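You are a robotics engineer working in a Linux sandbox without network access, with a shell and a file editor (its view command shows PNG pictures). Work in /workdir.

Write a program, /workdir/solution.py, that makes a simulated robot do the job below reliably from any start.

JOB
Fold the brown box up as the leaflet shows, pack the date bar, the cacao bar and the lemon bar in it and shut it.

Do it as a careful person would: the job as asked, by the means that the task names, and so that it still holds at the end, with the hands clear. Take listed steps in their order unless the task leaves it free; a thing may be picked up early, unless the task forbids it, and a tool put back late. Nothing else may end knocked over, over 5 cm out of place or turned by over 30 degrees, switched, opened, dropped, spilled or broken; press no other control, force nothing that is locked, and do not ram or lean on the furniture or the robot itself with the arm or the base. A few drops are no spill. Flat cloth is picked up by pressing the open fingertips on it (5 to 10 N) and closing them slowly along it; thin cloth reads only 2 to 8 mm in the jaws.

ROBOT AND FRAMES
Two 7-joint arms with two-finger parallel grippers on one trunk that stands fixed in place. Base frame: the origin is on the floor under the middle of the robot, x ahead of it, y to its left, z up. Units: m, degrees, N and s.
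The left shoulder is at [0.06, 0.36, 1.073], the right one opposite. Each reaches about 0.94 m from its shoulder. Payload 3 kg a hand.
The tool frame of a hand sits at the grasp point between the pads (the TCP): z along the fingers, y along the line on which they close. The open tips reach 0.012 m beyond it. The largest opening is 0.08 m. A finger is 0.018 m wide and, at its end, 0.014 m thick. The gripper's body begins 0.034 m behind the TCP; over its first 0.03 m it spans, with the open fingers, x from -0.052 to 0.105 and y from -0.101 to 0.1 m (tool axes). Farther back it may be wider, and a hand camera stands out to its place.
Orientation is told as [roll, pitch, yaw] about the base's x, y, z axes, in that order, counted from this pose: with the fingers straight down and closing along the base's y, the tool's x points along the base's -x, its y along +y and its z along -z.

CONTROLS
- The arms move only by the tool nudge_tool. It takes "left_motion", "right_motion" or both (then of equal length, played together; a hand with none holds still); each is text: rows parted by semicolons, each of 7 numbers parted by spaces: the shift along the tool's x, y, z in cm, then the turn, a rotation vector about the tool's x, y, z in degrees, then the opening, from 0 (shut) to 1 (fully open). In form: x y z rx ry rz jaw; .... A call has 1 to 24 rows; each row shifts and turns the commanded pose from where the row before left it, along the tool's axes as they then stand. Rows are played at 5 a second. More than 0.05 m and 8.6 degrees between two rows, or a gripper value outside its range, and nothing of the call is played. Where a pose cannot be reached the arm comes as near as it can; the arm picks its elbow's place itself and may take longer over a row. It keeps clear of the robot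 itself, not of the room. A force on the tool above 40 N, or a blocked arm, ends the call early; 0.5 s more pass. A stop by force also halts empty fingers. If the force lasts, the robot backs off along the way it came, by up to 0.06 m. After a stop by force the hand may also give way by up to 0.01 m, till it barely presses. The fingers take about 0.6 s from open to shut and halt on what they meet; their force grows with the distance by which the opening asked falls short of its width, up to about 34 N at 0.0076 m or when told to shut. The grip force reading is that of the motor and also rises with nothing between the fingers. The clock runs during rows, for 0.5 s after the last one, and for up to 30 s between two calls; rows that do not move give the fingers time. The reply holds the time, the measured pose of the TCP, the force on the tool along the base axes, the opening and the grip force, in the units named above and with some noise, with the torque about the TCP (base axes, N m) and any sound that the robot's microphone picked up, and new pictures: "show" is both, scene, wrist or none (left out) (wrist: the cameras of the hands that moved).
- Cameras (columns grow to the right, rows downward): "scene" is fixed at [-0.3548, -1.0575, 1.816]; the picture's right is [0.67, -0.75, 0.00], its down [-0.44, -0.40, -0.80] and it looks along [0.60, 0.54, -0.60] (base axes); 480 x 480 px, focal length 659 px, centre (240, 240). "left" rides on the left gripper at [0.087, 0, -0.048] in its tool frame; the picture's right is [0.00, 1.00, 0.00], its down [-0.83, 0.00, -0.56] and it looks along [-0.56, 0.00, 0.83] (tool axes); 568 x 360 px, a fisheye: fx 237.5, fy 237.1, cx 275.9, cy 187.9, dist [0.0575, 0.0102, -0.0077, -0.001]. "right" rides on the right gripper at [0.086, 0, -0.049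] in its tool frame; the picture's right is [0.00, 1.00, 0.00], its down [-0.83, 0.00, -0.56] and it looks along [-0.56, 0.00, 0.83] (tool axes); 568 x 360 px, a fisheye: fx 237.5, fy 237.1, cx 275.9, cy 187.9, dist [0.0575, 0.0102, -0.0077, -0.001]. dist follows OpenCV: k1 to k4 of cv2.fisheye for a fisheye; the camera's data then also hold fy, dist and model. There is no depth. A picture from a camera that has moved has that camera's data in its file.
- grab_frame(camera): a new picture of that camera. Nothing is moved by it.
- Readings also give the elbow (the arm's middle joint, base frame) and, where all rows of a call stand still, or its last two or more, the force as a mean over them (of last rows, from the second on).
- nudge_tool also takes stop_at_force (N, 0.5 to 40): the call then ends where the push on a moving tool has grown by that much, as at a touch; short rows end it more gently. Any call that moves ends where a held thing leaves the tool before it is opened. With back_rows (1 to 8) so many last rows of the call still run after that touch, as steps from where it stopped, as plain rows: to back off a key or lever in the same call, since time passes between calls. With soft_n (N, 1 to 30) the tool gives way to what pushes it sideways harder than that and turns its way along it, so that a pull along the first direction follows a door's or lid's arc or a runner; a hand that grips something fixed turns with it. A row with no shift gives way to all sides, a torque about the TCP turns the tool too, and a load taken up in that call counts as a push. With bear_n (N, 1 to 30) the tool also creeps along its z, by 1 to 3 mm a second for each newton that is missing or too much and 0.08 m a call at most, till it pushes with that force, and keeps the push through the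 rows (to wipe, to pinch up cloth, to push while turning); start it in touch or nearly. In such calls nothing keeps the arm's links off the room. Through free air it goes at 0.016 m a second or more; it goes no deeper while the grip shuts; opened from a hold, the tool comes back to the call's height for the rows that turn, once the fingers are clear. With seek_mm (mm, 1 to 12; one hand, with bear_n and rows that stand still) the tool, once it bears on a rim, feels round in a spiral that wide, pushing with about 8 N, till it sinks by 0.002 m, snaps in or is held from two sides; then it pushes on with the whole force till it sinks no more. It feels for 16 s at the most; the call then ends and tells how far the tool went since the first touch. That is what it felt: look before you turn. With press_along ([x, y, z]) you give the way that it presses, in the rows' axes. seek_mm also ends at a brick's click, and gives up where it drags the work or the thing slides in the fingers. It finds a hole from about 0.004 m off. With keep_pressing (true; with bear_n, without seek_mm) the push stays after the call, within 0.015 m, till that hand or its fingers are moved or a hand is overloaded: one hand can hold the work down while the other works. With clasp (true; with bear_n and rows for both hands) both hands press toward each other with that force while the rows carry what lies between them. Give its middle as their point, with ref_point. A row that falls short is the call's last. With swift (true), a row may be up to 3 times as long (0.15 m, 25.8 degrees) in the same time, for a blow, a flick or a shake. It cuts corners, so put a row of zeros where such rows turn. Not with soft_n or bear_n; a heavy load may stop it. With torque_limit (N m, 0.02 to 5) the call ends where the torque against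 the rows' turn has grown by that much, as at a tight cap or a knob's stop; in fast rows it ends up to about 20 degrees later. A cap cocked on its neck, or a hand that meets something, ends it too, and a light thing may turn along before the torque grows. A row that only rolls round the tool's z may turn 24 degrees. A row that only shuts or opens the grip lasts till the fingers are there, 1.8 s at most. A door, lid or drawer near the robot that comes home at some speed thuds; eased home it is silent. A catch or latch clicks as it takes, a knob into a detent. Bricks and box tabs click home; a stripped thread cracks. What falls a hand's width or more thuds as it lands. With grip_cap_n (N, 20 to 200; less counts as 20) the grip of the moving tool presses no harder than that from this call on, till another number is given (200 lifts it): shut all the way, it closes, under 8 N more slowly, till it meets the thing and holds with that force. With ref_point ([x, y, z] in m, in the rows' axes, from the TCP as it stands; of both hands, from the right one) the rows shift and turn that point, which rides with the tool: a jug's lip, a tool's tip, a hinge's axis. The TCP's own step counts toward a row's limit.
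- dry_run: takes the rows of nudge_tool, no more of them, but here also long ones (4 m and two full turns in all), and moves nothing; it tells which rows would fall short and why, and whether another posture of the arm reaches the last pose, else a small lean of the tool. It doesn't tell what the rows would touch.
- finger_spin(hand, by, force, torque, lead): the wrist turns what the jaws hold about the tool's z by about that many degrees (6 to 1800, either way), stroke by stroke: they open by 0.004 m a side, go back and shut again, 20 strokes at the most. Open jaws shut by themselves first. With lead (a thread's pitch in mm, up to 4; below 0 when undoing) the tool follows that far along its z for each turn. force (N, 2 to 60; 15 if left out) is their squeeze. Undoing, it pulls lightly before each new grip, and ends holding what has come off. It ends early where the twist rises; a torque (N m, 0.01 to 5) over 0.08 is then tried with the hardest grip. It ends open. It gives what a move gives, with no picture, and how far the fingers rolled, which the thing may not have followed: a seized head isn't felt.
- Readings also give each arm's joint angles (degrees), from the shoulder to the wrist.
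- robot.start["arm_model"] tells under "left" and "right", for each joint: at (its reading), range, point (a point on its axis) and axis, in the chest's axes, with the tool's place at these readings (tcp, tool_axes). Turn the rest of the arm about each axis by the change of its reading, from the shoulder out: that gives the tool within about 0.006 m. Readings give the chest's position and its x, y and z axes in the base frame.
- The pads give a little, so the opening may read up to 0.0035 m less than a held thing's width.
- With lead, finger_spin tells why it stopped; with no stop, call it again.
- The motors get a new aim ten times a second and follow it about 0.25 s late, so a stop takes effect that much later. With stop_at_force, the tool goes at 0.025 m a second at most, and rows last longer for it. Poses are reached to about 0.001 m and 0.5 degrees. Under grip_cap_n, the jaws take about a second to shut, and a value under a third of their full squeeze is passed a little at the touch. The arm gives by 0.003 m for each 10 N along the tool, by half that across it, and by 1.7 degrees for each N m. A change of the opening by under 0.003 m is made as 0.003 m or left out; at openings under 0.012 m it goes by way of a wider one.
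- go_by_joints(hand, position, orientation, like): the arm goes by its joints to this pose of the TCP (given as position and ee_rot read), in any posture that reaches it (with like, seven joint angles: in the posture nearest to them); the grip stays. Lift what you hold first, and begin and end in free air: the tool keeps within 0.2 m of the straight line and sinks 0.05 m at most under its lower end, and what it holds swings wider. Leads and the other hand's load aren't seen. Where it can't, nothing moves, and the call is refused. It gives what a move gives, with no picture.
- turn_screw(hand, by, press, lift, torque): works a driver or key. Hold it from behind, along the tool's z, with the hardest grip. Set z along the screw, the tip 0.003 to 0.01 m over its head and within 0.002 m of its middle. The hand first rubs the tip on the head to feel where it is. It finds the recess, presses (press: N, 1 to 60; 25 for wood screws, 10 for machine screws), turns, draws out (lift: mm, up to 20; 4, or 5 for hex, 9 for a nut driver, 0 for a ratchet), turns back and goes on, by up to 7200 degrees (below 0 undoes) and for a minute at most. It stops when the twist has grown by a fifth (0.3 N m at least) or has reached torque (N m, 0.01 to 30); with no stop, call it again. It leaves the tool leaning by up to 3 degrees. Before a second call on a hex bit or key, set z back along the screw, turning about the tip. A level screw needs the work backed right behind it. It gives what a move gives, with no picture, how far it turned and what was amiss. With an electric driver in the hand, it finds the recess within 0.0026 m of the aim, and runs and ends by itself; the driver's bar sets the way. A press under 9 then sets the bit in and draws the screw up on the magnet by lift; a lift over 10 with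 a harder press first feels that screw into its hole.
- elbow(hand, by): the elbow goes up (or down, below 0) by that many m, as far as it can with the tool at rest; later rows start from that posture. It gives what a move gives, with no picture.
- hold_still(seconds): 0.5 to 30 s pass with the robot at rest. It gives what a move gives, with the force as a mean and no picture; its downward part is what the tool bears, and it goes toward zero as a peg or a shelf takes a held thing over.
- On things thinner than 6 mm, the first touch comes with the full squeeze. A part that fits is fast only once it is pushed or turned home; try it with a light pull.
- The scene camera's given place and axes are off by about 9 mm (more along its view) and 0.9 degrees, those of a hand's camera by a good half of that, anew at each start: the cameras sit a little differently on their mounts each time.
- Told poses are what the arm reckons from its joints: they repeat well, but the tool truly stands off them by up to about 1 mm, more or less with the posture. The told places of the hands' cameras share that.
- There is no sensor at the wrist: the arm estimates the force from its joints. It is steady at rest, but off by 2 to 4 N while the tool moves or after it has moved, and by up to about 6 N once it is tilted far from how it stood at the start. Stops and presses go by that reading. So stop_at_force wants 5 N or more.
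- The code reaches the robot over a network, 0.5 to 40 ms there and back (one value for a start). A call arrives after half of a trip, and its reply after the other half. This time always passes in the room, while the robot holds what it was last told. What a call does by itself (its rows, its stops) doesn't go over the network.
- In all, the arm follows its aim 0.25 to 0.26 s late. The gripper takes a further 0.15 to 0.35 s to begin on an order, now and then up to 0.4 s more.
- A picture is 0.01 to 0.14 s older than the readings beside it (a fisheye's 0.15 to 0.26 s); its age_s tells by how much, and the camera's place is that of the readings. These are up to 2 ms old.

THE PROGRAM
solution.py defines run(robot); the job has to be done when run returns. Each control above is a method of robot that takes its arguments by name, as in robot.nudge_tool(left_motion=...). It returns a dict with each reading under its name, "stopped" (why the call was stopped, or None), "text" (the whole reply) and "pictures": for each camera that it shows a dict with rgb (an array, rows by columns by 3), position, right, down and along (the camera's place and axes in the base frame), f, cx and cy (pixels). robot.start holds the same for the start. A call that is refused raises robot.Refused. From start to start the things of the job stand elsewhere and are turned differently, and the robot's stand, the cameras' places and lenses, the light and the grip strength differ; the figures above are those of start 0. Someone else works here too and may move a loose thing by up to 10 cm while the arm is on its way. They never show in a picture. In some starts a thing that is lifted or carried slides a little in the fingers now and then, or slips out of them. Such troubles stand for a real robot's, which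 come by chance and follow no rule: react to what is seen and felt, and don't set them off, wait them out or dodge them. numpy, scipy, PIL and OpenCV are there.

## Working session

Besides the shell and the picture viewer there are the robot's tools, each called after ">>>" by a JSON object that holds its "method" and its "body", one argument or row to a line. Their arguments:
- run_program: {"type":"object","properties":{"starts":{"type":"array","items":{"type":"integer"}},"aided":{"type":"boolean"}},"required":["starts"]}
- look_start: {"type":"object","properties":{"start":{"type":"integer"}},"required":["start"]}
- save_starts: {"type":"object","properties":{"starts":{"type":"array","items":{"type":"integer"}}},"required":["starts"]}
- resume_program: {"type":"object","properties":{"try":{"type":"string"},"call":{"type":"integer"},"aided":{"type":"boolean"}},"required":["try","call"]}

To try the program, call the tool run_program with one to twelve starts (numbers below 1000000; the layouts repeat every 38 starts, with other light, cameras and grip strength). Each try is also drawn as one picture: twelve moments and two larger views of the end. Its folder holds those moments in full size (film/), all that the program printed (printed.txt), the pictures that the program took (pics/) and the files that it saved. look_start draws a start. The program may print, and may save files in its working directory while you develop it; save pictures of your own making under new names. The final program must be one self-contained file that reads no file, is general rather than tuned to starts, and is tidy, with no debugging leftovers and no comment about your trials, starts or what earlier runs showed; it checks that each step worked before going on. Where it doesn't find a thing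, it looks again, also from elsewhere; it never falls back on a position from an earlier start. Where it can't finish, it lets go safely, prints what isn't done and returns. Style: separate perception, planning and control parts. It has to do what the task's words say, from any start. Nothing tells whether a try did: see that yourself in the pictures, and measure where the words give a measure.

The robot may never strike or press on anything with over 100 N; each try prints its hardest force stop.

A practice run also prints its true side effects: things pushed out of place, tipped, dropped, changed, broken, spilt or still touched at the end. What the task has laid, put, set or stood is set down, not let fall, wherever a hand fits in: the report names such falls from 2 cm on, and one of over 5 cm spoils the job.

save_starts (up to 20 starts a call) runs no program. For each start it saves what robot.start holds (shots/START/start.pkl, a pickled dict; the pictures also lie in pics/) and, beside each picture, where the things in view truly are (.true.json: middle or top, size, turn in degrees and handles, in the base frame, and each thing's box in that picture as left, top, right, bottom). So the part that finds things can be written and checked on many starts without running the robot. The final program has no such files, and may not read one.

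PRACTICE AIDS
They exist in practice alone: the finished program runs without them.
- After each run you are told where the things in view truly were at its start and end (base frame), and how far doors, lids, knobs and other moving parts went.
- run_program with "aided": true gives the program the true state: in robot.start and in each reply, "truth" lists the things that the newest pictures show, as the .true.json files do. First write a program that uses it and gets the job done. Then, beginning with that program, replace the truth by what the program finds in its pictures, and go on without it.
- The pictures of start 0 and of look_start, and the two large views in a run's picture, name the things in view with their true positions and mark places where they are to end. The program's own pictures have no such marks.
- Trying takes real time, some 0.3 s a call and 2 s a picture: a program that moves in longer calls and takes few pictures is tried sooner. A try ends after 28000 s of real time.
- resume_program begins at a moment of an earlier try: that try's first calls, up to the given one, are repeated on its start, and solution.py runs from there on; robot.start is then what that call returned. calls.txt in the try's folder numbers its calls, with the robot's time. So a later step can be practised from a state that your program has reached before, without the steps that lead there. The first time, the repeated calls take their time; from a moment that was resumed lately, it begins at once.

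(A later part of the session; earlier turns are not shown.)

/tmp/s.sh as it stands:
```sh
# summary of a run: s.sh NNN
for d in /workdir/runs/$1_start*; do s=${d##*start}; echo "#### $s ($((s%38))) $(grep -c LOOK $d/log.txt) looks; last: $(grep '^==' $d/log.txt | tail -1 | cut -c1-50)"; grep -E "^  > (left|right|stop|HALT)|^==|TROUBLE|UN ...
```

>>> {"method": "run_program", "body": {
  "starts": [179,184,180,160,146,147,148,149]
}}

```text
start 179: the program ran to its end; ended at 805 s after 433 calls; force stops 0; side effects: none; picture: runs/085_start179/film.png
truly, at the start (base frame, m): brown box middle [0.698, -0.285, 0.741], turned 18.0 degrees; date bar middle [0.611, 0.204, 0.749], turned -64.0 degrees; brown box inside top [0.697, -0.283, 0.743], turned 18.0 degrees; cacao bar middle [0.803, 0.082, 0.749], turned 20.0 degrees; lemon bar middle [0.675, 0.11, 0.749], turned 110.0 degrees; pothos cutting middle [0.669, 0.285, 0.824], turned -20.0 degrees; pothos cutting middle [0.723, 0.285, 0.824], turned 20.0 degrees; pothos cutting middle [0.777, 0.285, 0.824], turned -5.0 degrees; brown box left back ear middle [0.571, -0.229, 0.741], turned to 0.0 degrees (shut 90.0, open 0.0); brown box left lid wing middle [0.551, -0.14, 0.741], turned to 0.0 degrees (shut 90.0, open 0.0); pothos cutting middle [0.831, 0.285, 0.824], turned 10.0 degrees; cutting holder middle [0.75, 0.285, 0.777], turned -90.0 degrees; brown box left side middle [0.6, -0.317, 0.741], turned to 0.0 degrees (shut 90.0, open 0.0); brown box back wall middle [0.668, -0.196, 0.741], turned to -0.0 degrees (shut 90.0, open 0.0); glass tube middle [0.669, 0.375, 0.813], turned -90.0 degrees; brown box lid flap middle [0.614, -0.034, 0.741], turned to 0.0 degrees (shut 90.0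, open 0.0)
truly, at the end (base frame, m): brown box middle [0.606, -0.143, 0.741], turned 164.0 degrees; date bar middle [0.556, -0.129, 0.752], turned 163.0 degrees; brown box inside top [0.606, -0.145, 0.743], turned 164.0 degrees; cacao bar middle [0.657, -0.162, 0.752], turned -15.0 degrees; lemon bar middle [0.605, -0.143, 0.752], turned -17.0 degrees; pothos cutting middle [0.669, 0.285, 0.824], turned -20.0 degrees; pothos cutting middle [0.723, 0.285, 0.824], turned 20.0 degrees; glass tube middle [0.669, 0.375, 0.813], turned -90.0 degrees; cutting holder middle [0.75, 0.285, 0.777], turned -90.0 degrees; pothos cutting middle [0.777, 0.285, 0.824], turned -5.0 degrees; glass tube middle [0.723, 0.375, 0.813], turned -90.0 degrees; brown box wall top middle [0.626, -0.077, 0.785], turned to 88.2 degrees (shut 90.0, open 0.0); brown box front wall middle [0.626, -0.074, 0.763], turned to 89.3 degrees (shut 90.0, open 0.0); brown box inner wall middle [0.624, -0.081, 0.764], turned to 90.9 degrees (shut 90.0, open 0.0); brown box right side middle [0.528, -0.12, 0.763], turned to 89.8 degrees (shut 90.0, open 0.0); glass tube middle [0.777, 0.375, 0.813], turned -90.0 degrees
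truly, parts that move: brown box left back ear turns from 90 (shut) to 0 (open) degrees: 0 at the start, -1.2 to 172 on the way, 91.2 at the end; brown box left lid wing turns from 90 (shut) to 0 (open) degrees: 0 at the start, 0 to 172 on the way, 88.6 at the end; brown box left side turns from 90 (shut) to 0 (open) degrees: 0 at the start, 0 to 134.9 on the way, 89.2 at the end; brown box back wall turns from 90 (shut) to 0 (open) degrees: -0 at the start, -1.7 to 90.7 on the way, 87.3 at the end; brown box lid flap turns from 90 (shut) to 0 (open) degrees: 0 at the start, 0 to 123.3 on the way, 87 at the end; brown box lid turns from 90 (shut) to 0 (open) degrees: 0 at the start, -0.7 to 92.5 on the way, 92.5 at the end; brown box right back ear turns from 90 (shut) to 0 (open) degrees: 0 at the start, -3.9 to 172.1 on the way, 91.4 at the end; brown box right lid wing turns from 90 (shut) to 0 (open) degrees: 0 at the start, 0 to 172 on the way, 88.3 at the end

start 184: the program ran to its end; ended at 852 s after 453 calls; force stops 0; side effects: none; picture: runs/085_start184/film.png
truly, at the start (base frame, m): brown box middle [0.697, -0.259, 0.741], turned -19.0 degrees; date bar middle [0.61, 0.131, 0.749], turned 32.0 degrees; brown box inside top [0.698, -0.258, 0.743], turned -19.0 degrees; cacao bar middle [0.865, 0.111, 0.749], turned 104.0 degrees; lemon bar middle [0.722, 0.112, 0.749], turned -8.0 degrees; pothos cutting middle [0.669, 0.235, 0.824], turned -20.0 degrees; glass tube middle [0.669, 0.325, 0.813], turned -90.0 degrees; pothos cutting middle [0.723, 0.235, 0.824], turned 20.0 degrees; glass tube middle [0.723, 0.325, 0.813], turned -90.0 degrees; brown box left front ear middle [0.569, -0.316, 0.741], turned to -0.0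 degrees (shut 90.0, open 0.0); pothos cutting middle [0.777, 0.235, 0.824], turned -5.0 degrees; brown box wall top middle [0.659, -0.371, 0.741], turned to -0.0 degrees (shut 90.0, open 0.0); brown box front wall middle [0.667, -0.347, 0.741], turned to -0.0 degrees (shut 90.0, open 0.0); brown box inner wall middle [0.651, -0.394, 0.741], turned to 0.0 degrees (shut 90.0, open 0.0); brown box left side middle [0.6, -0.226, 0.741], turned to 0.0 degrees (shut 90.0, open 0.0); cutting holder middle [0.75, 0.235, 0.777], turned -90.0 degrees
truly, at the end (base frame, m): brown box middle [0.605, -0.145, 0.741], turned 163.0 degrees; brown box inside top [0.604, -0.147, 0.743], turned 163.0 degrees; cacao bar middle [0.655, -0.163, 0.752], turned -17.0 degrees; lemon bar middle [0.606, -0.147, 0.752], turned -16.0 degrees; pothos cutting middle [0.669, 0.235, 0.824], turned -20.0 degrees; pothos cutting middle [0.723, 0.235, 0.824], turned 20.0 degrees; cutting holder middle [0.75, 0.235, 0.777], turned -90.0 degrees; pothos cutting middle [0.777, 0.235, 0.824], turned -5.0 degrees; brown box wall top middle [0.624, -0.08, 0.785], turned to 87.9 degrees (shut 90.0, open 0.0); brown box front wall middle [0.625, -0.077, 0.763], turned to 89.3 degrees (shut 90.0, open 0.0); tube holder middle [0.75, 0.325, 0.755], turned -90.0 degrees; brown box right side middle [0.526, -0.122, 0.763], turned to 89.6 degrees (shut 90.0, open 0.0); brown box back wall middle [0.584, -0.215, 0.763], turned to 87.0 degrees (shut 90.0, open 0.0); brown box lid middle [0.602, -0.152, 0.786], turned to 92.1 degrees (shut 90.0, open 0.0); brown box left back ear middle [0.64, -0.227, 0.763], turned to 89.7 degrees (shut 90.0, open 0.0); brown box right back ear middle [0.53, -0.194, 0.763],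 turned to 89.8 degrees (shut 90.0, open 0.0)
truly, parts that move: brown box left front ear turns from 90 (shut) to 0 (open) degrees: -0 at the start, -3.9 to 172 on the way, 89.5 at the end; brown box wall top turns from 90 (shut) to 0 (open) degrees: -0 at the start, -0 to 97.1 on the way, 87.9 at the end; brown box front wall turns from 90 (shut) to 0 (open) degrees: -0 at the start, -0 to 92.4 on the way, 89.3 at the end; brown box inner wall turns from 90 (shut) to 0 (open) degrees: 0 at the start, 0 to 108.6 on the way, 91.2 at the end; brown box left side turns from 90 (shut) to 0 (open) degrees: 0 at the start, 0 to 137 on the way, 89.2 at the end; brown box left back ear turns from 90 (shut) to 0 (open) degrees: 0 at the start, -3.9 to 172 on the way, 89.7 at the end; brown box back wall turns from 90 (shut) to 0 (open) degrees: -0 at the start, -1.1 to 90.7 on the way, 87 at the end; brown box left lid wing turns from 90 (shut) to 0 (open) degrees: 0 at the start, 0 to 172 on the way, 89 at the end

start 180: the program ran to its end; ended at 803 s after 469 calls; force stops 0; side effects: bar date broken; picture: runs/085_start180/film.png
truly, at the start (base frame, m): brown box middle [0.675, -0.139, 0.741], turned 172.0 degrees; date bar middle [0.665, 0.169, 0.749], turned 80.0 degrees; brown box inside top [0.674, -0.141, 0.743], turned 172.0 degrees; cacao bar middle [0.762, 0.066, 0.749], turned 70.0 degrees; lemon bar middle [0.769, 0.19, 0.749], turned 7.0 degrees; pothos cutting middle [0.669, 0.285, 0.824], turned -20.0 degrees; pothos cutting middle [0.723, 0.285, 0.824], turned 20.0 degrees; glass tube middle [0.669, 0.375, 0.813], turned -90.0 degrees; pothos cutting middle [0.777, 0.285, 0.824], turned -5.0 degrees; glass tube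 middle [0.723, 0.375, 0.813], turned -90.0 degrees; brown box right back ear middle [0.56, -0.217, 0.741], turned to 0.0 degrees (shut 90.0, open 0.0); brown box right side middle [0.572, -0.125, 0.741], turned to 0.0 degrees (shut 90.0, open 0.0); cutting holder middle [0.75, 0.285, 0.777], turned -90.0 degrees; pothos cutting middle [0.831, 0.285, 0.824], turned 10.0 degrees; glass tube middle [0.777, 0.375, 0.813], turned -90.0 degrees; brown box right lid wing middle [0.557, -0.309, 0.741], turned to 0.0 degrees (shut 90.0, open 0.0)
truly, at the end (base frame, m): brown box middle [0.604, -0.147, 0.741], turned 163.0 degrees; date bar middle [0.649, 0.119, 0.749], turned 68.0 degrees; brown box inside top [0.604, -0.149, 0.743], turned 163.0 degrees; cacao bar middle [0.762, 0.066, 0.749], turned 70.0 degrees; lemon bar middle [0.769, 0.19, 0.749], turned 7.0 degrees; brown box lid flap middle [0.539, -0.365, 0.841], turned to 62.2 degrees (shut 90.0, open 0.0); pothos cutting middle [0.669, 0.285, 0.824], turned -20.0 degrees; pothos cutting middle [0.723, 0.285, 0.824], turned 20.0 degrees; brown box lid middle [0.556, -0.309, 0.793], turned to -0.2 degrees (shut 90.0, open 0.0); brown box left lid wing middle [0.631, -0.326, 0.808], turned to 88.8 degrees (shut 90.0, open 0.0); glass tube middle [0.669, 0.375, 0.813], turned -90.0 degrees; brown box right lid wing middle [0.483, -0.281, 0.808], turned to 88.6 degrees (shut 90.0, open 0.0); pothos cutting middle [0.777, 0.285, 0.824], turned -5.0 degrees; brown box right front ear middle [0.572, -0.066, 0.763], turned to 89.5 degrees (shut 90.0, open 0.0); cutting holder middle [0.75, 0.285, 0.777], turned -90.0 degrees; glass tube middle [0.723, 0.375, 0.813], turned -90.0 degrees
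truly, parts that move: brown box right back ear turns from 90 (shut) to 0 (open) degrees: 0 at the start, -4.1 to 172 on the way, 91.2 at the end; brown box right side turns from 90 (shut) to 0 (open) degrees: 0 at the start, 0 to 136.9 on the way, 89.9 at the end; brown box right lid wing turns from 90 (shut) to 0 (open) degrees: 0 at the start, 0 to 172 on the way, 88.6 at the end; brown box right front ear turns from 90 (shut) to 0 (open) degrees: -0 at the start, -4.1 to 172 on the way, 89.5 at the end; brown box inner wall turns from 90 (shut) to 0 (open) degrees: 0 at the start, 0 to 101.6 on the way, 90.2 at the end; brown box back wall turns from 90 (shut) to 0 (open) degrees: -0 at the start, -1.3 to 83 on the way, 27.8 at the end; brown box left side turns from 90 (shut) to 0 (open) degrees: 0 at the start, 0 to 136.4 on the way, 89 at the end; brown box front wall turns from 90 (shut) to 0 (open) degrees: -0 at the start, -0 to 92.3 on the way, 89.3 at the end
TROUBLE 8 the date bar does not go in

start 160: the program ran to its end; ended at 793 s after 411 calls; force stops 0; side effects: none; picture: runs/085_start160/film.png
truly, at the start (base frame, m): brown box middle [0.713, -0.129, 0.741], turned -162.0 degrees; date bar middle [0.659, 0.159, 0.749], turned -159.0 degrees; brown box inside top [0.714, -0.13, 0.743], turned -162.0 degrees; cacao bar middle [0.788, 0.049, 0.749], turned -103.0 degrees; lemon bar middle [0.912, 0.134, 0.749], turned 139.0 degrees; brown box right side middle [0.615, -0.161, 0.741], turned to 0.0 degrees (shut 90.0, open 0.0); brown box right back ear middle [0.645, -0.249, 0.741], turned to 0.0 degrees (shut 90.0, open 0.0); brown box right front ear middle [0.585, -0.071, 0.741], turned to -0.0 degrees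 (shut 90.0, open 0.0); pothos cutting middle [0.669, 0.285, 0.824], turned -20.0 degrees; brown box back wall middle [0.743, -0.217, 0.741], turned to -0.0 degrees (shut 90.0, open 0.0); brown box front wall middle [0.684, -0.04, 0.741], turned to -0.0 degrees (shut 90.0, open 0.0); pothos cutting middle [0.723, 0.285, 0.824], turned 20.0 degrees; glass tube middle [0.669, 0.375, 0.813], turned -90.0 degrees; brown box right lid wing middle [0.683, -0.333, 0.741], turned to 0.0 degrees (shut 90.0, open 0.0); brown box wall top middle [0.676, -0.017, 0.741], turned to -0.0 degrees (shut 90.0, open 0.0); brown box inner wall middle [0.668, 0.007, 0.741], turned to 0.0 degrees (shut 90.0, open 0.0)
truly, at the end (base frame, m): brown box middle [0.605, -0.141, 0.741], turned 163.0 degrees; date bar middle [0.557, -0.127, 0.752], turned 163.0 degrees; brown box inside top [0.605, -0.143, 0.743], turned 163.0 degrees; cacao bar middle [0.656, -0.157, 0.752], turned 163.0 degrees; lemon bar middle [0.604, -0.143, 0.752], turned 163.0 degrees; pothos cutting middle [0.669, 0.285, 0.824], turned -20.0 degrees; pothos cutting middle [0.723, 0.285, 0.824], turned 20.0 degrees; glass tube middle [0.669, 0.375, 0.813], turned -90.0 degrees; cutting holder middle [0.75, 0.285, 0.777], turned -90.0 degrees; pothos cutting middle [0.777, 0.285, 0.824], turned -5.0 degrees; glass tube middle [0.723, 0.375, 0.813], turned -90.0 degrees; brown box wall top middle [0.625, -0.076, 0.785], turned to 86.1 degrees (shut 90.0, open 0.0); brown box front wall middle [0.626, -0.072, 0.763], turned to 89.3 degrees (shut 90.0, open 0.0); brown box inner wall middle [0.624, -0.079, 0.764], turned to 93.0 degrees (shut 90.0, open 0.0); brown box lid flap middle [0.623, -0.083, 0.761], turned to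 85.7 degrees (shut 90.0, open 0.0); brown box right side middle [0.527, -0.118, 0.763], turned to 90.0 degrees (shut 90.0, open 0.0)
truly, parts that move: brown box right side turns from 90 (shut) to 0 (open) degrees: 0 at the start, 0 to 135.2 on the way, 90 at the end; brown box right back ear turns from 90 (shut) to 0 (open) degrees: 0 at the start, -1.6 to 172 on the way, 89.6 at the end; brown box right front ear turns from 90 (shut) to 0 (open) degrees: -0 at the start, -1.6 to 172 on the way, 89.5 at the end; brown box back wall turns from 90 (shut) to 0 (open) degrees: -0 at the start, -1.2 to 90.7 on the way, 88.5 at the end; brown box front wall turns from 90 (shut) to 0 (open) degrees: -0 at the start, -0 to 92.6 on the way, 89.3 at the end; brown box right lid wing turns from 90 (shut) to 0 (open) degrees: 0 at the start, 0 to 172 on the way, 88.4 at the end; brown box wall top turns from 90 (shut) to 0 (open) degrees: -0 at the start, -0 to 97.8 on the way, 86.1 at the end; brown box inner wall turns from 90 (shut) to 0 (open) degrees: 0 at the start, 0 to 106.1 on the way, 93 at the end

start 146: the program ran to its end; ended at 877 s after 464 calls; force stops 1, the hardest at 42 N; side effects: none; picture: runs/085_start146/film.png
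truly, at the start (base frame, m): brown box middle [0.697, -0.259, 0.741], turned -19.0 degrees; date bar middle [0.61, 0.131, 0.749], turned 32.0 degrees; brown box inside top [0.698, -0.258, 0.743], turned -19.0 degrees; cacao bar middle [0.865, 0.111, 0.749], turned 104.0 degrees; lemon bar middle [0.722, 0.112, 0.749], turned -8.0 degrees; pothos cutting middle [0.669, 0.235, 0.824], turned -20.0 degrees; pothos cutting middle [0.723, 0.235, 0.824], turned 20.0 degrees; brown box left front ear middle [0.569, -0.316, 0.741], turned to -0.0 degrees (shut 90.0, open 0.0); pothos cutting middle [0.777, 0.235, 0.824], turned -5.0 degrees; brown box wall top middle [0.659, -0.371, 0.741], turned to -0.0 degrees (shut 90.0, open 0.0); brown box inner wall middle [0.651, -0.394, 0.741], turned to 0.0 degrees (shut 90.0, open 0.0); brown box front wall middle [0.667, -0.347, 0.741], turned to -0.0 degrees (shut 90.0, open 0.0); glass tube middle [0.669, 0.325, 0.813], turned -90.0 degrees; brown box left side middle [0.6, -0.226, 0.741], turned to 0.0 degrees (shut 90.0, open 0.0); pothos cutting middle [0.831, 0.235, 0.824], turned 10.0 degrees; glass tube middle [0.723, 0.325, 0.813], turned -90.0 degrees
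truly, at the end (base frame, m): brown box middle [0.606, -0.144, 0.741], turned 163.0 degrees; date bar middle [0.555, -0.131, 0.752], turned -17.0 degrees; brown box inside top [0.606, -0.146, 0.743], turned 163.0 degrees; cacao bar middle [0.656, -0.163, 0.752], turned -17.0 degrees; lemon bar middle [0.606, -0.148, 0.752], turned -17.0 degrees; pothos cutting middle [0.669, 0.235, 0.824], turned -20.0 degrees; pothos cutting middle [0.723, 0.235, 0.824], turned 20.0 degrees; glass tube middle [0.723, 0.325, 0.813], turned -90.0 degrees; cutting holder middle [0.75, 0.235, 0.777], turned -90.0 degrees; pothos cutting middle [0.777, 0.235, 0.824], turned -5.0 degrees; brown box wall top middle [0.626, -0.079, 0.785], turned to 86.9 degrees (shut 90.0, open 0.0); brown box front wall middle [0.627, -0.076, 0.763], turned to 89.3 degrees (shut 90.0, open 0.0); glass tube middle [0.777, 0.325, 0.813], turned -90.0 degrees; brown box inner wall middle [0.625, -0.082, 0.764], turned to 92.2 degrees (shut 90.0, open 0.0); tube holder middle [0.75, 0.325, 0.755], turned -90.0 degrees; brown box right side middle [0.528, -0.121, 0.763], turned to 89.7 degrees (shut 90.0, open 0.0)
truly, parts that move: brown box left front ear turns from 90 (shut) to 0 (open) degrees: -0 at the start, -2.5 to 172 on the way, 89.5 at the end; brown box wall top turns from 90 (shut) to 0 (open) degrees: -0 at the start, -0 to 98.1 on the way, 86.9 at the end; brown box inner wall turns from 90 (shut) to 0 (open) degrees: 0 at the start, 0 to 108 on the way, 92.2 at the end; brown box front wall turns from 90 (shut) to 0 (open) degrees: -0 at the start, -0.1 to 92.2 on the way, 89.3 at the end; brown box left side turns from 90 (shut) to 0 (open) degrees: 0 at the start, 0 to 135.8 on the way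, 89.5 at the end; brown box left back ear turns from 90 (shut) to 0 (open) degrees: 0 at the start, -2.5 to 172 on the way, 89.9 at the end; brown box back wall turns from 90 (shut) to 0 (open) degrees: -0 at the start, -1.2 to 90.6 on the way, 87.2 at the end; brown box left lid wing turns from 90 (shut) to 0 (open) degrees: 0 at the start, 0 to 172 on the way, 88.7 at the end

start 147: the program ran to its end; ended at 784 s after 405 calls; force stops 0; side effects: none; picture: runs/085_start147/film.png
truly, at the start (base frame, m): brown box middle [0.702, -0.223, 0.741], turned 175.0 degrees; date bar middle [0.893, 0.084, 0.749], turned -59.0 degrees; brown box inside top [0.701, -0.224, 0.743], turned 175.0 degrees; cacao bar middle [0.681, 0.068, 0.749], turned -83.0 degrees; lemon bar middle [0.698, -0.02, 0.749], turned -68.0 degrees; pothos cutting middle [0.669, 0.185, 0.824], turned -20.0 degrees; pothos cutting middle [0.723, 0.185, 0.824], turned 20.0 degrees; glass tube middle [0.669, 0.275, 0.813], turned -90.0 degrees; pothos cutting middle [0.777, 0.185, 0.824], turned -5.0 degrees; glass tube middle [0.723, 0.275, 0.813], turned -90.0 degrees; brown box right side middle [0.599, -0.214, 0.741], turned to 0.0 degrees (shut 90.0, open 0.0); brown box right back ear middle [0.591, -0.306, 0.741], turned to 0.0 degrees (shut 90.0, open 0.0); glass tube middle [0.777, 0.275, 0.813], turned -90.0 degrees; cutting holder middle [0.75, 0.185, 0.777], turned -90.0 degrees; pothos cutting middle [0.831, 0.185, 0.824], turned 10.0 degrees; brown box right front ear middle [0.607, -0.119, 0.741], turned to -0.0 degrees (shut 90.0, open 0.0)
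truly, at the end (base frame, m): brown box middle [0.605, -0.168, 0.741], turned 163.0 degrees; date bar middle [0.606, -0.17, 0.752], turned -18.0 degrees; brown box inside top [0.605, -0.169, 0.743], turned 163.0 degrees; cacao bar middle [0.555, -0.154, 0.752], turned 163.0 degrees; pothos cutting middle [0.669, 0.185, 0.824], turned -20.0 degrees; glass tube middle [0.669, 0.275, 0.813], turned -90.0 degrees; pothos cutting middle [0.723, 0.185, 0.824], turned 20.0 degrees; glass tube middle [0.723, 0.275, 0.813], turned -90.0 degrees; cutting holder middle [0.75, 0.185, 0.777], turned -90.0 degrees; pothos cutting middle [0.777, 0.185, 0.824], turned -5.0 degrees; glass tube middle [0.777, 0.275, 0.813], turned -90.0 degrees; tube holder middle [0.75, 0.275, 0.755], turned -90.0 degrees; brown box wall top middle [0.625, -0.102, 0.785], turned to 86.4 degrees (shut 90.0, open 0.0); pothos cutting middle [0.831, 0.185, 0.824], turned 10.0 degrees; brown box front wall middle [0.626, -0.099, 0.763], turned to 89.3 degrees (shut 90.0, open 0.0); brown box inner wall middle [0.624, -0.106, 0.764], turned to 92.7 degrees (shut 90.0, open 0.0)
truly, parts that move: brown box right side turns from 90 (shut) to 0 (open) degrees: 0 at the start, 0 to 135.4 on the way, 89.6 at the end; brown box right back ear turns from 90 (shut) to 0 (open) degrees: 0 at the start, -1.6 to 172 on the way, 90.3 at the end; brown box right front ear turns from 90 (shut) to 0 (open) degrees: -0 at the start, -1.6 to 172 on the way, 89.5 at the end; brown box right lid wing turns from 90 (shut) to 0 (open) degrees: 0 at the start, 0 to 172 on the way, 88.4 at the end; brown box back wall turns from 90 (shut) to 0 (open) degrees: -0 at the start, -1 to 90.6 on the way, 87.3 at the end; brown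 box front wall turns from 90 (shut) to 0 (open) degrees: -0 at the start, -0 to 92.9 on the way, 89.3 at the end; brown box wall top turns from 90 (shut) to 0 (open) degrees: -0 at the start, -0 to 96.6 on the way, 86.4 at the end; brown box left side turns from 90 (shut) to 0 (open) degrees: 0 at the start, 0 to 136.9 on the way, 89.5 at the end

start 148: the program ran to its end; ended at 778 s after 412 calls; force stops 0; side effects: none; picture: runs/085_start148/film.png
truly, at the start (base frame, m): brown box middle [0.72, -0.237, 0.741], turned -175.0 degrees; date bar middle [0.608, -0.034, 0.749], turned 72.0 degrees; brown box inside top [0.72, -0.238, 0.743], turned -175.0 degrees; cacao bar middle [0.778, 0.115, 0.749], turned -82.0 degrees; lemon bar middle [0.763, -0.042, 0.749], turned 83.0 degrees; pothos cutting middle [0.669, 0.185, 0.824], turned -20.0 degrees; brown box right back ear middle [0.625, -0.338, 0.741], turned to 0.0 degrees (shut 90.0, open 0.0); brown box right side middle [0.617, -0.245, 0.741], turned to 0.0 degrees (shut 90.0, open 0.0); pothos cutting middle [0.723, 0.185, 0.824], turned 20.0 degrees; glass tube middle [0.669, 0.275, 0.813], turned -90.0 degrees; brown box right lid wing middle [0.643, -0.428, 0.741], turned to 0.0 degrees (shut 90.0, open 0.0); brown box back wall middle [0.728, -0.329, 0.741], turned to -0.0 degrees (shut 90.0, open 0.0); brown box right front ear middle [0.609, -0.15, 0.741], turned to -0.0 degrees (shut 90.0, open 0.0); brown box lid middle [0.735, -0.417, 0.741], turned to 0.0 degrees (shut 90.0, open 0.0); pothos cutting middle [0.777, 0.185, 0.824], turned -5.0 degrees; glass tube middle [0.723, 0.275, 0.813], turned -90.0 degrees
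truly, at the end (base frame, m): brown box middle [0.605, -0.181, 0.741], turned 163.0 degrees; date bar middle [0.556, -0.166, 0.752], turned -17.0 degrees; brown box inside top [0.605, -0.182, 0.743], turned 163.0 degrees; cacao bar middle [0.656, -0.196, 0.752], turned 163.0 degrees; lemon bar middle [0.605, -0.179, 0.752], turned -17.0 degrees; pothos cutting middle [0.669, 0.185, 0.824], turned -20.0 degrees; glass tube middle [0.669, 0.275, 0.813], turned -90.0 degrees; pothos cutting middle [0.723, 0.185, 0.824], turned 20.0 degrees; glass tube middle [0.723, 0.275, 0.813], turned -90.0 degrees; cutting holder middle [0.75, 0.185, 0.777], turned -90.0 degrees; pothos cutting middle [0.777, 0.185, 0.824], turned -5.0 degrees; glass tube middle [0.777, 0.275, 0.813], turned -90.0 degrees; tube holder middle [0.75, 0.275, 0.755], turned -90.0 degrees; brown box back wall middle [0.584, -0.25, 0.763], turned to 87.3 degrees (shut 90.0, open 0.0); pothos cutting middle [0.831, 0.185, 0.824], turned 10.0 degrees; brown box wall top middle [0.625, -0.115, 0.785], turned to 85.9 degrees (shut 90.0, open 0.0)
truly, parts that move: brown box right back ear turns from 90 (shut) to 0 (open) degrees: 0 at the start, -1.4 to 172 on the way, 91.1 at the end; brown box right side turns from 90 (shut) to 0 (open) degrees: 0 at the start, 0 to 135.1 on the way, 89.8 at the end; brown box right lid wing turns from 90 (shut) to 0 (open) degrees: 0 at the start, 0 to 172 on the way, 88.3 at the end; brown box back wall turns from 90 (shut) to 0 (open) degrees: -0 at the start, -1.4 to 90.7 on the way, 87.3 at the end; brown box right front ear turns from 90 (shut) to 0 (open) degrees: -0 at the start, -1.4 to 172 on the way, 89.5 at the end; brown box lid turns from 90 (shut) to 0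 (open) degrees: 0 at the start, -2.2 to 93.3 on the way, 93.3 at the end; brown box front wall turns from 90 (shut) to 0 (open) degrees: -0 at the start, -0.1 to 92.7 on the way, 89.3 at the end; brown box wall top turns from 90 (shut) to 0 (open) degrees: -0 at the start, -0 to 98.1 on the way, 85.9 at the end

start 149: the program ran to its end; ended at 756 s after 401 calls; force stops 0; side effects: none; picture: runs/085_start149/film.png
truly, at the start (base frame, m): brown box middle [0.691, -0.288, 0.741], turned 160.0 degrees; date bar middle [0.612, -0.012, 0.749], turned 148.0 degrees; brown box inside top [0.69, -0.289, 0.743], turned 160.0 degrees; cacao bar middle [0.763, 0.019, 0.749], turned 116.0 degrees; lemon bar middle [0.871, 0.051, 0.749], turned -175.0 degrees; pothos cutting middle [0.669, 0.185, 0.824], turned -20.0 degrees; pothos cutting middle [0.723, 0.185, 0.824], turned 20.0 degrees; brown box right back ear middle [0.563, -0.34, 0.741], turned to 0.0 degrees (shut 90.0, open 0.0); brown box right side middle [0.593, -0.253, 0.741], turned to 0.0 degrees (shut 90.0, open 0.0); glass tube middle [0.669, 0.275, 0.813], turned -90.0 degrees; brown box right lid wing middle [0.541, -0.43, 0.741], turned to 0.0 degrees (shut 90.0, open 0.0); brown box right front ear middle [0.626, -0.163, 0.741], turned to -0.0 degrees (shut 90.0, open 0.0); brown box back wall middle [0.659, -0.376, 0.741], turned to -0.0 degrees (shut 90.0, open 0.0); pothos cutting middle [0.777, 0.185, 0.824], turned -5.0 degrees; glass tube middle [0.723, 0.275, 0.813], turned -90.0 degrees; cutting holder middle [0.75, 0.185, 0.777], turned -90.0 degrees
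truly, at the end (base frame, m): brown box middle [0.605, -0.18, 0.741], turned 163.0 degrees; date bar middle [0.556, -0.164, 0.752], turned 163.0 degrees; brown box inside top [0.605, -0.181, 0.743], turned 163.0 degrees; lemon bar middle [0.608, -0.179, 0.752], turned 163.0 degrees; pothos cutting middle [0.669, 0.185, 0.824], turned -20.0 degrees; glass tube middle [0.669, 0.275, 0.813], turned -90.0 degrees; pothos cutting middle [0.723, 0.185, 0.824], turned 20.0 degrees; glass tube middle [0.723, 0.275, 0.813], turned -90.0 degrees; cutting holder middle [0.75, 0.185, 0.777], turned -90.0 degrees; pothos cutting middle [0.777, 0.185, 0.824], turned -5.0 degrees; glass tube middle [0.777, 0.275, 0.813], turned -90.0 degrees; tube holder middle [0.75, 0.275, 0.755], turned -90.0 degrees; brown box back wall middle [0.584, -0.249, 0.763], turned to 87.3 degrees (shut 90.0, open 0.0); pothos cutting middle [0.831, 0.185, 0.824], turned 10.0 degrees; brown box wall top middle [0.625, -0.114, 0.785], turned to 88.0 degrees (shut 90.0, open 0.0); brown box right back ear middle [0.53, -0.228, 0.763], turned to 90.4 degrees (shut 90.0, open 0.0)
truly, parts that move: brown box right back ear turns from 90 (shut) to 0 (open) degrees: 0 at the start, -4.4 to 172 on the way, 90.4 at the end; brown box right side turns from 90 (shut) to 0 (open) degrees: 0 at the start, 0 to 137.1 on the way, 89.7 at the end; brown box right lid wing turns from 90 (shut) to 0 (open) degrees: 0 at the start, 0 to 172 on the way, 88.6 at the end; brown box right front ear turns from 90 (shut) to 0 (open) degrees: -0 at the start, -4.4 to 172 on the way, 89.5 at the end; brown box back wall turns from 90 (shut) to 0 (open) degrees: -0 at the start, -1.2 to 90.7 on the way, 87.3 at the end; brown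 box left side turns from 90 (shut) to 0 (open) degrees: 0 at the start, 0 to 137.6 on the way, 89.7 at the end; brown box front wall turns from 90 (shut) to 0 (open) degrees: -0 at the start, -0 to 92.3 on the way, 89.3 at the end; brown box left back ear turns from 90 (shut) to 0 (open) degrees: 0 at the start, -5.4 to 172 on the way, 90.3 at the end
```

```bash
cd /workdir; bash /tmp/s.sh 085; sed -n '/== 8/,$p' runs/085_start180/log.txt | cut -c1-200 | head -40; for s in 179 184 160 146 147 148 149; do echo "-- $s"; grep -E 'JAW|^picked|PACKED|slit' runs/085_start$s/log.txt | sed -E 's/.*(JAW [0-9.]* [0-9.]*).*/\1/; s/.*(slit [0-9.]*).*/\1/; s/^picked.* (w[0-9.]* g[0-9]*) \| r.*/\1/' | tr '\n' '|'; echo; done
```

```text
#### 146 (32) 25 looks; last: == 10 end t 874.2
== 3 t 120.8| UNWOUND right|== 5 t 290.8| > stopped in row 8 (left hand): the force on the tool passed its limit at 42 N | UNWOUND right| UNWOUND right|== 8 t 613.9| PULL date [ 606. 119. 31. -165. -12. 0. 0.] (610.5, 101.0, 31.5 deg) | PULL cacao [ 868. 100. 32. -150. 11. -33. 0.] (743.0, 5.0, 103.0 deg) | PULL lemon [727. 100. 31. 60. -7. -10. 0.] (722.0, 66.5, 171.5 deg) |
#### 147 (33) 22 looks; last: == 10 end t 780.9
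== 3 t 120.4| UNWOUND right|== 8 t 527.1| PULL cacao [687. 57. 31. 60. -10. -7. 0.] (651.0, 38.5, 97.0 deg) | PULL date [ 865. 65. 32. -150. 13. -39. 0.] (758.0, 38.5, 120.0 deg) |
#### 148 (34) 22 looks; last: == 10 end t 775.3
== 3 t 123.0| UNWOUND right|== 7 t 465.7| UNWOUND right|== 8 t 523.9| PULL cacao [ 808. 79. 35. -135. 24. -33. 70.] (687.5, 24.5, 98.5 deg) | PULL lemon [748. -48. 29. -90. -12. 0. 0.] (716.0, -43.0, 81.5 deg) |
#### 149 (35) 22 looks; last: == 10 end t 753.1
== 3 t 117.7| UNWOUND right|== 8 t 509.7| PULL cacao [ 768. 5. 30. -195. -7. -10. 0.] (751.0, 18.0, 117.0 deg) | PULL lemon [874. 80. 35. 60. 13. -39. 0.] (752.5, 22.0, 6.0 deg) |
#### 160 (8) 22 looks; last: == 10 end t 789.7
== 3 t 126.7| UNWOUND right|== 8 t 528.2| PULL date [652. 150. 31. -60. -12. 0. 0.] (629.0, 160.5, 21.0 deg) | PULL cacao [ 784. 38. 31. -165. -12. 0. 0.] (773.0, 64.5, 77.0 deg) | PULL lemon [ 884. 127. 32. -180. 11. -33. 0.] (792.5, 133.5, 137.0 deg) |
#### 179 (27) 23 looks; last: == 10 end t 801.8
== 5 t 278.5| UNWOUND right|== 8 t 512.7| PULL date [610. 194. 31. 30. -11. -4. 0.] (611.0, 191.5, 115.5 deg) | PULL cacao [ 818. 82. 31. -135. -7. -10. 0.] (790.0, 99.0, 18.5 deg) | > HALT the bar is not in the jaws| UNWOUND right|
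#### 180 (28) 23 looks; last: == 8 packing the bars t 512.5
== 3 t 119.6| UNWOUND right|== 8 t 512.5| PULL date [673. 160. 31. 60. -12. 0. 0.] (650.5, 125.5, 78.5 deg) | > stopped in row 2 (left hand): the held thing left the tool; the commanded pose is now the measured one| > HALT the bar is not in the jaws| UNWOUND right| > HALT the bar is not in the jaws| UNWOUND right| > HALT the bar is not in the jaws| UNWOUND right| > HALT the bar is not in the jaws| UNWOUND right| > HALT the bar is not in the jaws| UNWOUND right| > HALT the bar is not in the jaws| UNWOUND right|TROUBLE the date bar does not go in|
#### 184 (32) 23 looks; last: == 10 end t 848.1
== 3 t 123.4| UNWOUND right|== 8 t 527.9| PULL date [ 606. 120. 31. -165. -12. 0. 0.] (610.5, 102.0, 33.0 deg) | PULL cacao [ 870. 102. 32. -150. 11. -33. 0.] (745.0, 7.0, 104.5 deg) | > stopped in row 4 (left hand): the held thing left the tool; the commanded pose is now the measured one| UNWOUND right| PULL lemon [727. 97. 31. 60. -7. -10. 0.] (722.5, 63.5, 171.5 deg) |
== 8 packing the bars t 512.5
    BARS d(665.5, 170.5, 78.5 deg) c(761.0, 66.5, 70.0 deg) l(771.5, 185.5, 7.0 deg)
      . d 1.38 0.17 (665.5, 170.5, 80.0 deg) ; d 1.38 0.17 (665.5, 170.5, 78.5 deg) ; d 1.38 0.17 (666.0, 170.5, 78.5 deg) ; d 1.28 0.24 (665.0, 169.0, 80.0 deg) ; d 1.27 0.24 (665.5, 168.5, 80.0 deg)
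pressed   t 539.8 | l e(-0.4 -0.1 2.1) F(-2.3 1.9 5.6) w0.0 g32 | r e(0.0 -0.9 -0.2) F(0.2 1.7 1.9) w55.5 g0
pulled    t 541.5 | l e(-0.1 0.9 2.1) F(-4.1 1.4 4.7) w0.0 g32 | r e(-0.1 -0.8 -0.2) F(0.1 1.7 1.9) w55.5 g0
    BARS d(654.0, 126.0, 78.5 deg) c(761.0, 66.5, 70.0 deg) l(771.5, 185.5, 7.0 deg)
      . PULL date [673. 160.  31.  60. -12.   0.   0.] (650.5, 125.5, 78.5 deg) ; d 1.5 0.26 (654.0, 126.0, 78.5 deg) ; d 1.49 0.26 (652.0, 126.0, 78.5 deg)
  > stopped in row 2 (left hand): the held thing left the tool; the commanded pose is now the measured one
picked    t 565.5 | l e(-0.2 0.0 0.2) F(-1.0 1.5 -0.9) w28.0 g0 | r e(0.1 -0.9 -0.3) F(0.1 0.3 1.3) w55.5 g0
  > HALT the bar is not in the jaws
    LOOK t 583 (605.3, -146.8, 163.1 deg)
      . JAW 28.6 28.2 ; UNWOUND left [23.9, -7.0, -1.6, 138.0, 0.0, 49.1, 22.4] ; UNWOUND right [1.4, -7.5, -23.4, 137.9, -4.0, 49.2, -19.4] ; areas [0.] ; share 0.93
    BARS d(653.0, 130.5, 78.5 deg) c(761.0, 66.5, 70.0 deg) l(771.5, 185.5, 7.0 deg)
      . d 1.68 0.18 (653.0, 130.5, 78.5 deg) ; d 1.68 0.19 (653.5, 130.0, 80.0 deg) ; d 1.2 0.04 (669.0, 139.0, 169.0 deg)
    BARS d(653.5, 123.5, 77.0 deg) c(761.0, 66.5, 70.0 deg) l(771.5, 185.5, 7.0 deg)
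      . d 0.91 0.21 (653.5, 123.5, 77.0 deg)
picked    t 607.9 | l e(1.5 -0.7 0.7) F(-0.7 2.6 0.6) w28.0 g0 | r e(1.0 -0.4 0.2) F(-0.4 1.1 1.9) w55.5 g0
  > HALT the bar is not in the jaws
    LOOK t 624 (605.4, -147.5, 163.0 deg)
      . JAW 28.0 27.575 ; UNWOUND left [21.4, -7.0, 0.9, 138.1, -0.1, 48.9, 22.4] ; UNWOUND right [0.1, -7.5, -22.2, 138.0, -3.9, 49.0, -19.6] ; areas [0.] ; share 0.96
    BARS d(653.0, 126.0, 77.0 deg) c(761.0, 66.5, 70.0 deg) l(771.5, 185.5, 7.0 deg)
      . d 1.69 0.19 (652.5, 126.0, 74.0 deg) ; d 1.69 0.17 (651.5, 127.0, 77.0 deg) ; d 1.69 0.19 (653.0, 126.0, 77.0 deg)
    BARS d(651.5, 120.0, 75.5 deg) c(761.0, 66.5, 70.0 deg) l(771.5, 185.5, 7.0 deg)
      . d 0.9 0.2 (651.5, 120.0, 75.5 deg)
picked    t 648.4 | l e(0.3 1.1 0.7) F(-0.8 2.2 0.0) w28.0 g0 | r e(0.3 -0.5 -1.1) F(0.0 1.2 1.0) w55.5 g0
  > HALT the bar is not in the jaws
    LOOK t 666 (604.8, -145.9, 163.1 deg)
      . JAW 28.0 27.575 ; UNWOUND left [19.4, -7.0, 2.8, 138.0, 0.4, 49.0, 21.9] ; UNWOUND right [1.7, -7.6, -23.8, 138.0, -4.0, 49.2, -19.4] ; areas [0.] ; share 0.96
    BARS d(651.5, 124.5, 74.0 deg) c(761.0, 66.5, 70.0 deg) l(771.5, 185.5, 7.0 deg)
      . d 1.69 0.18 (651.5, 124.5, 74.0 deg) ; d 1.68 0.16 (652.0, 125.0, 74.0 deg) ; d 1.2 0.04 (667.5, 133.0, 164.5 deg)
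    BARS d(651.5, 120.5, 68.5 deg) c(761.0, 66.5, 70.0 deg) l(771.5, 185.5, 7.0 deg)
      . d 0.91 0.21 (651.5, 120.5, 68.5 deg) ; d 0.9 0.21 (650.5, 118.5, 72.5 deg)
picked    t 691.4 | l e(1.0 -0.1 0.3) F(0.3 2.2 0.8) w28.7 g0 | r e(0.1 -0.8 0.5) F(-0.9 -0.9 1.2) w55.5 g0
  > HALT the bar is not in the jaws
    LOOK t 709 (605.8, -146.1, 163.1 deg)
      . JAW 28.0 27.575 ; UNWOUND left [19.4, -7.1, 2.8, 138.2, 0.5, 48.7, 21.7] ; UNWOUND right [0.6, -7.6, -22.7, 138.1, -4.0, 48.9, -19.6] ; areas [0.] ; share 0.94
    BARS d(653.0, 124.0, 68.5 deg) c(761.0, 66.5, 70.0 deg) l(771.5, 185.5, 7.0 deg)
      . d 1.68 0.18 (653.0, 124.0, 68.5 deg) ; d 1.68 0.18 (653.0, 124.0, 68.5 deg) ; d 1.67 0.17 (652.5, 124.5, 68.5 deg)
    BARS d(652.0, 117.5, 68.5 deg) c(761.0, 66.5, 70.0 deg) l(771.5, 185.5, 7.0 deg)
      . d 0.9 0.21 (652.0, 117.5, 68.5 deg)
-- 179
w30.3 g12|JAW 28.6 28.075|w30.9 g18|JAW 28.6 28.2|w27.9 g0|JAW 27.900000000000002 27.575|w30.9 g24|JAW 27.900000000000002 27.575|    PACKED d(54 3 -1)m71.2 c(-54 2 1)m72.2 l(0 3 -1)m17.9|slit 0.34|
-- 184
w31.3 g9|JAW 28.1 27.825|w31.6 g11|JAW 28.1 27.575|w31.6 g10|JAW 28.6 28.2|w32.1 g12|JAW 27.799999999999997 27.45|    PACKED d(53 1 -2)m70.8 c(-53 0 -0)m70.5 l(-1 4 -0)m18.3|slit 0.40|
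-- 160
w28.8 g7|JAW 27.900000000000002 27.575|w30.4 g16|JAW 28.5 28.075|w31.3 g21|JAW 28.5 28.075|    PACKED d(52 0 -2)m70.0 c(-53 -0 -0)m70.5 l(0 5 -0)m17.3|slit 0.17|
-- 146
w30.7 g14|JAW 28.0 27.575|w31.0 g17|JAW 27.799999999999997 27.325|w31.5 g17|JAW 28.299999999999997 27.825|    PACKED d(54 4 -2)m72.1 c(-54 3 -0)m71.0 l(-1 7 -0)m18.1|slit 0.19|
-- 147
w31.7 g10|JAW 28.299999999999997 27.825|w31.7 g12|JAW 27.599999999999998 27.325|w31.3 g10|JAW 28.5 28.075|    PACKED d(-1 -0 -1)m19.7 c(54 -1 0)m70.6 l(-53 3 0)m69.8|slit 0.14|
-- 148
w29.4 g10|JAW 28.1 27.575|w30.8 g15|JAW 28.6 28.075|w31.3 g17|JAW 28.6 28.075|    PACKED d(53 1 -0)m70.0 c(-53 -1 -0)m70.7 l(1 1 1)m19.2|slit 0.19|
-- 149
w30.8 g13|JAW 28.5 27.825|w31.2 g15|JAW 28.5 28.075|w31.6 g15|JAW 27.7 27.325|    PACKED d(52 -0 -0)m68.9 c(-54 -1 -0)m71.1 l(-3 1 -0)m19.8|slit 0.14|
```

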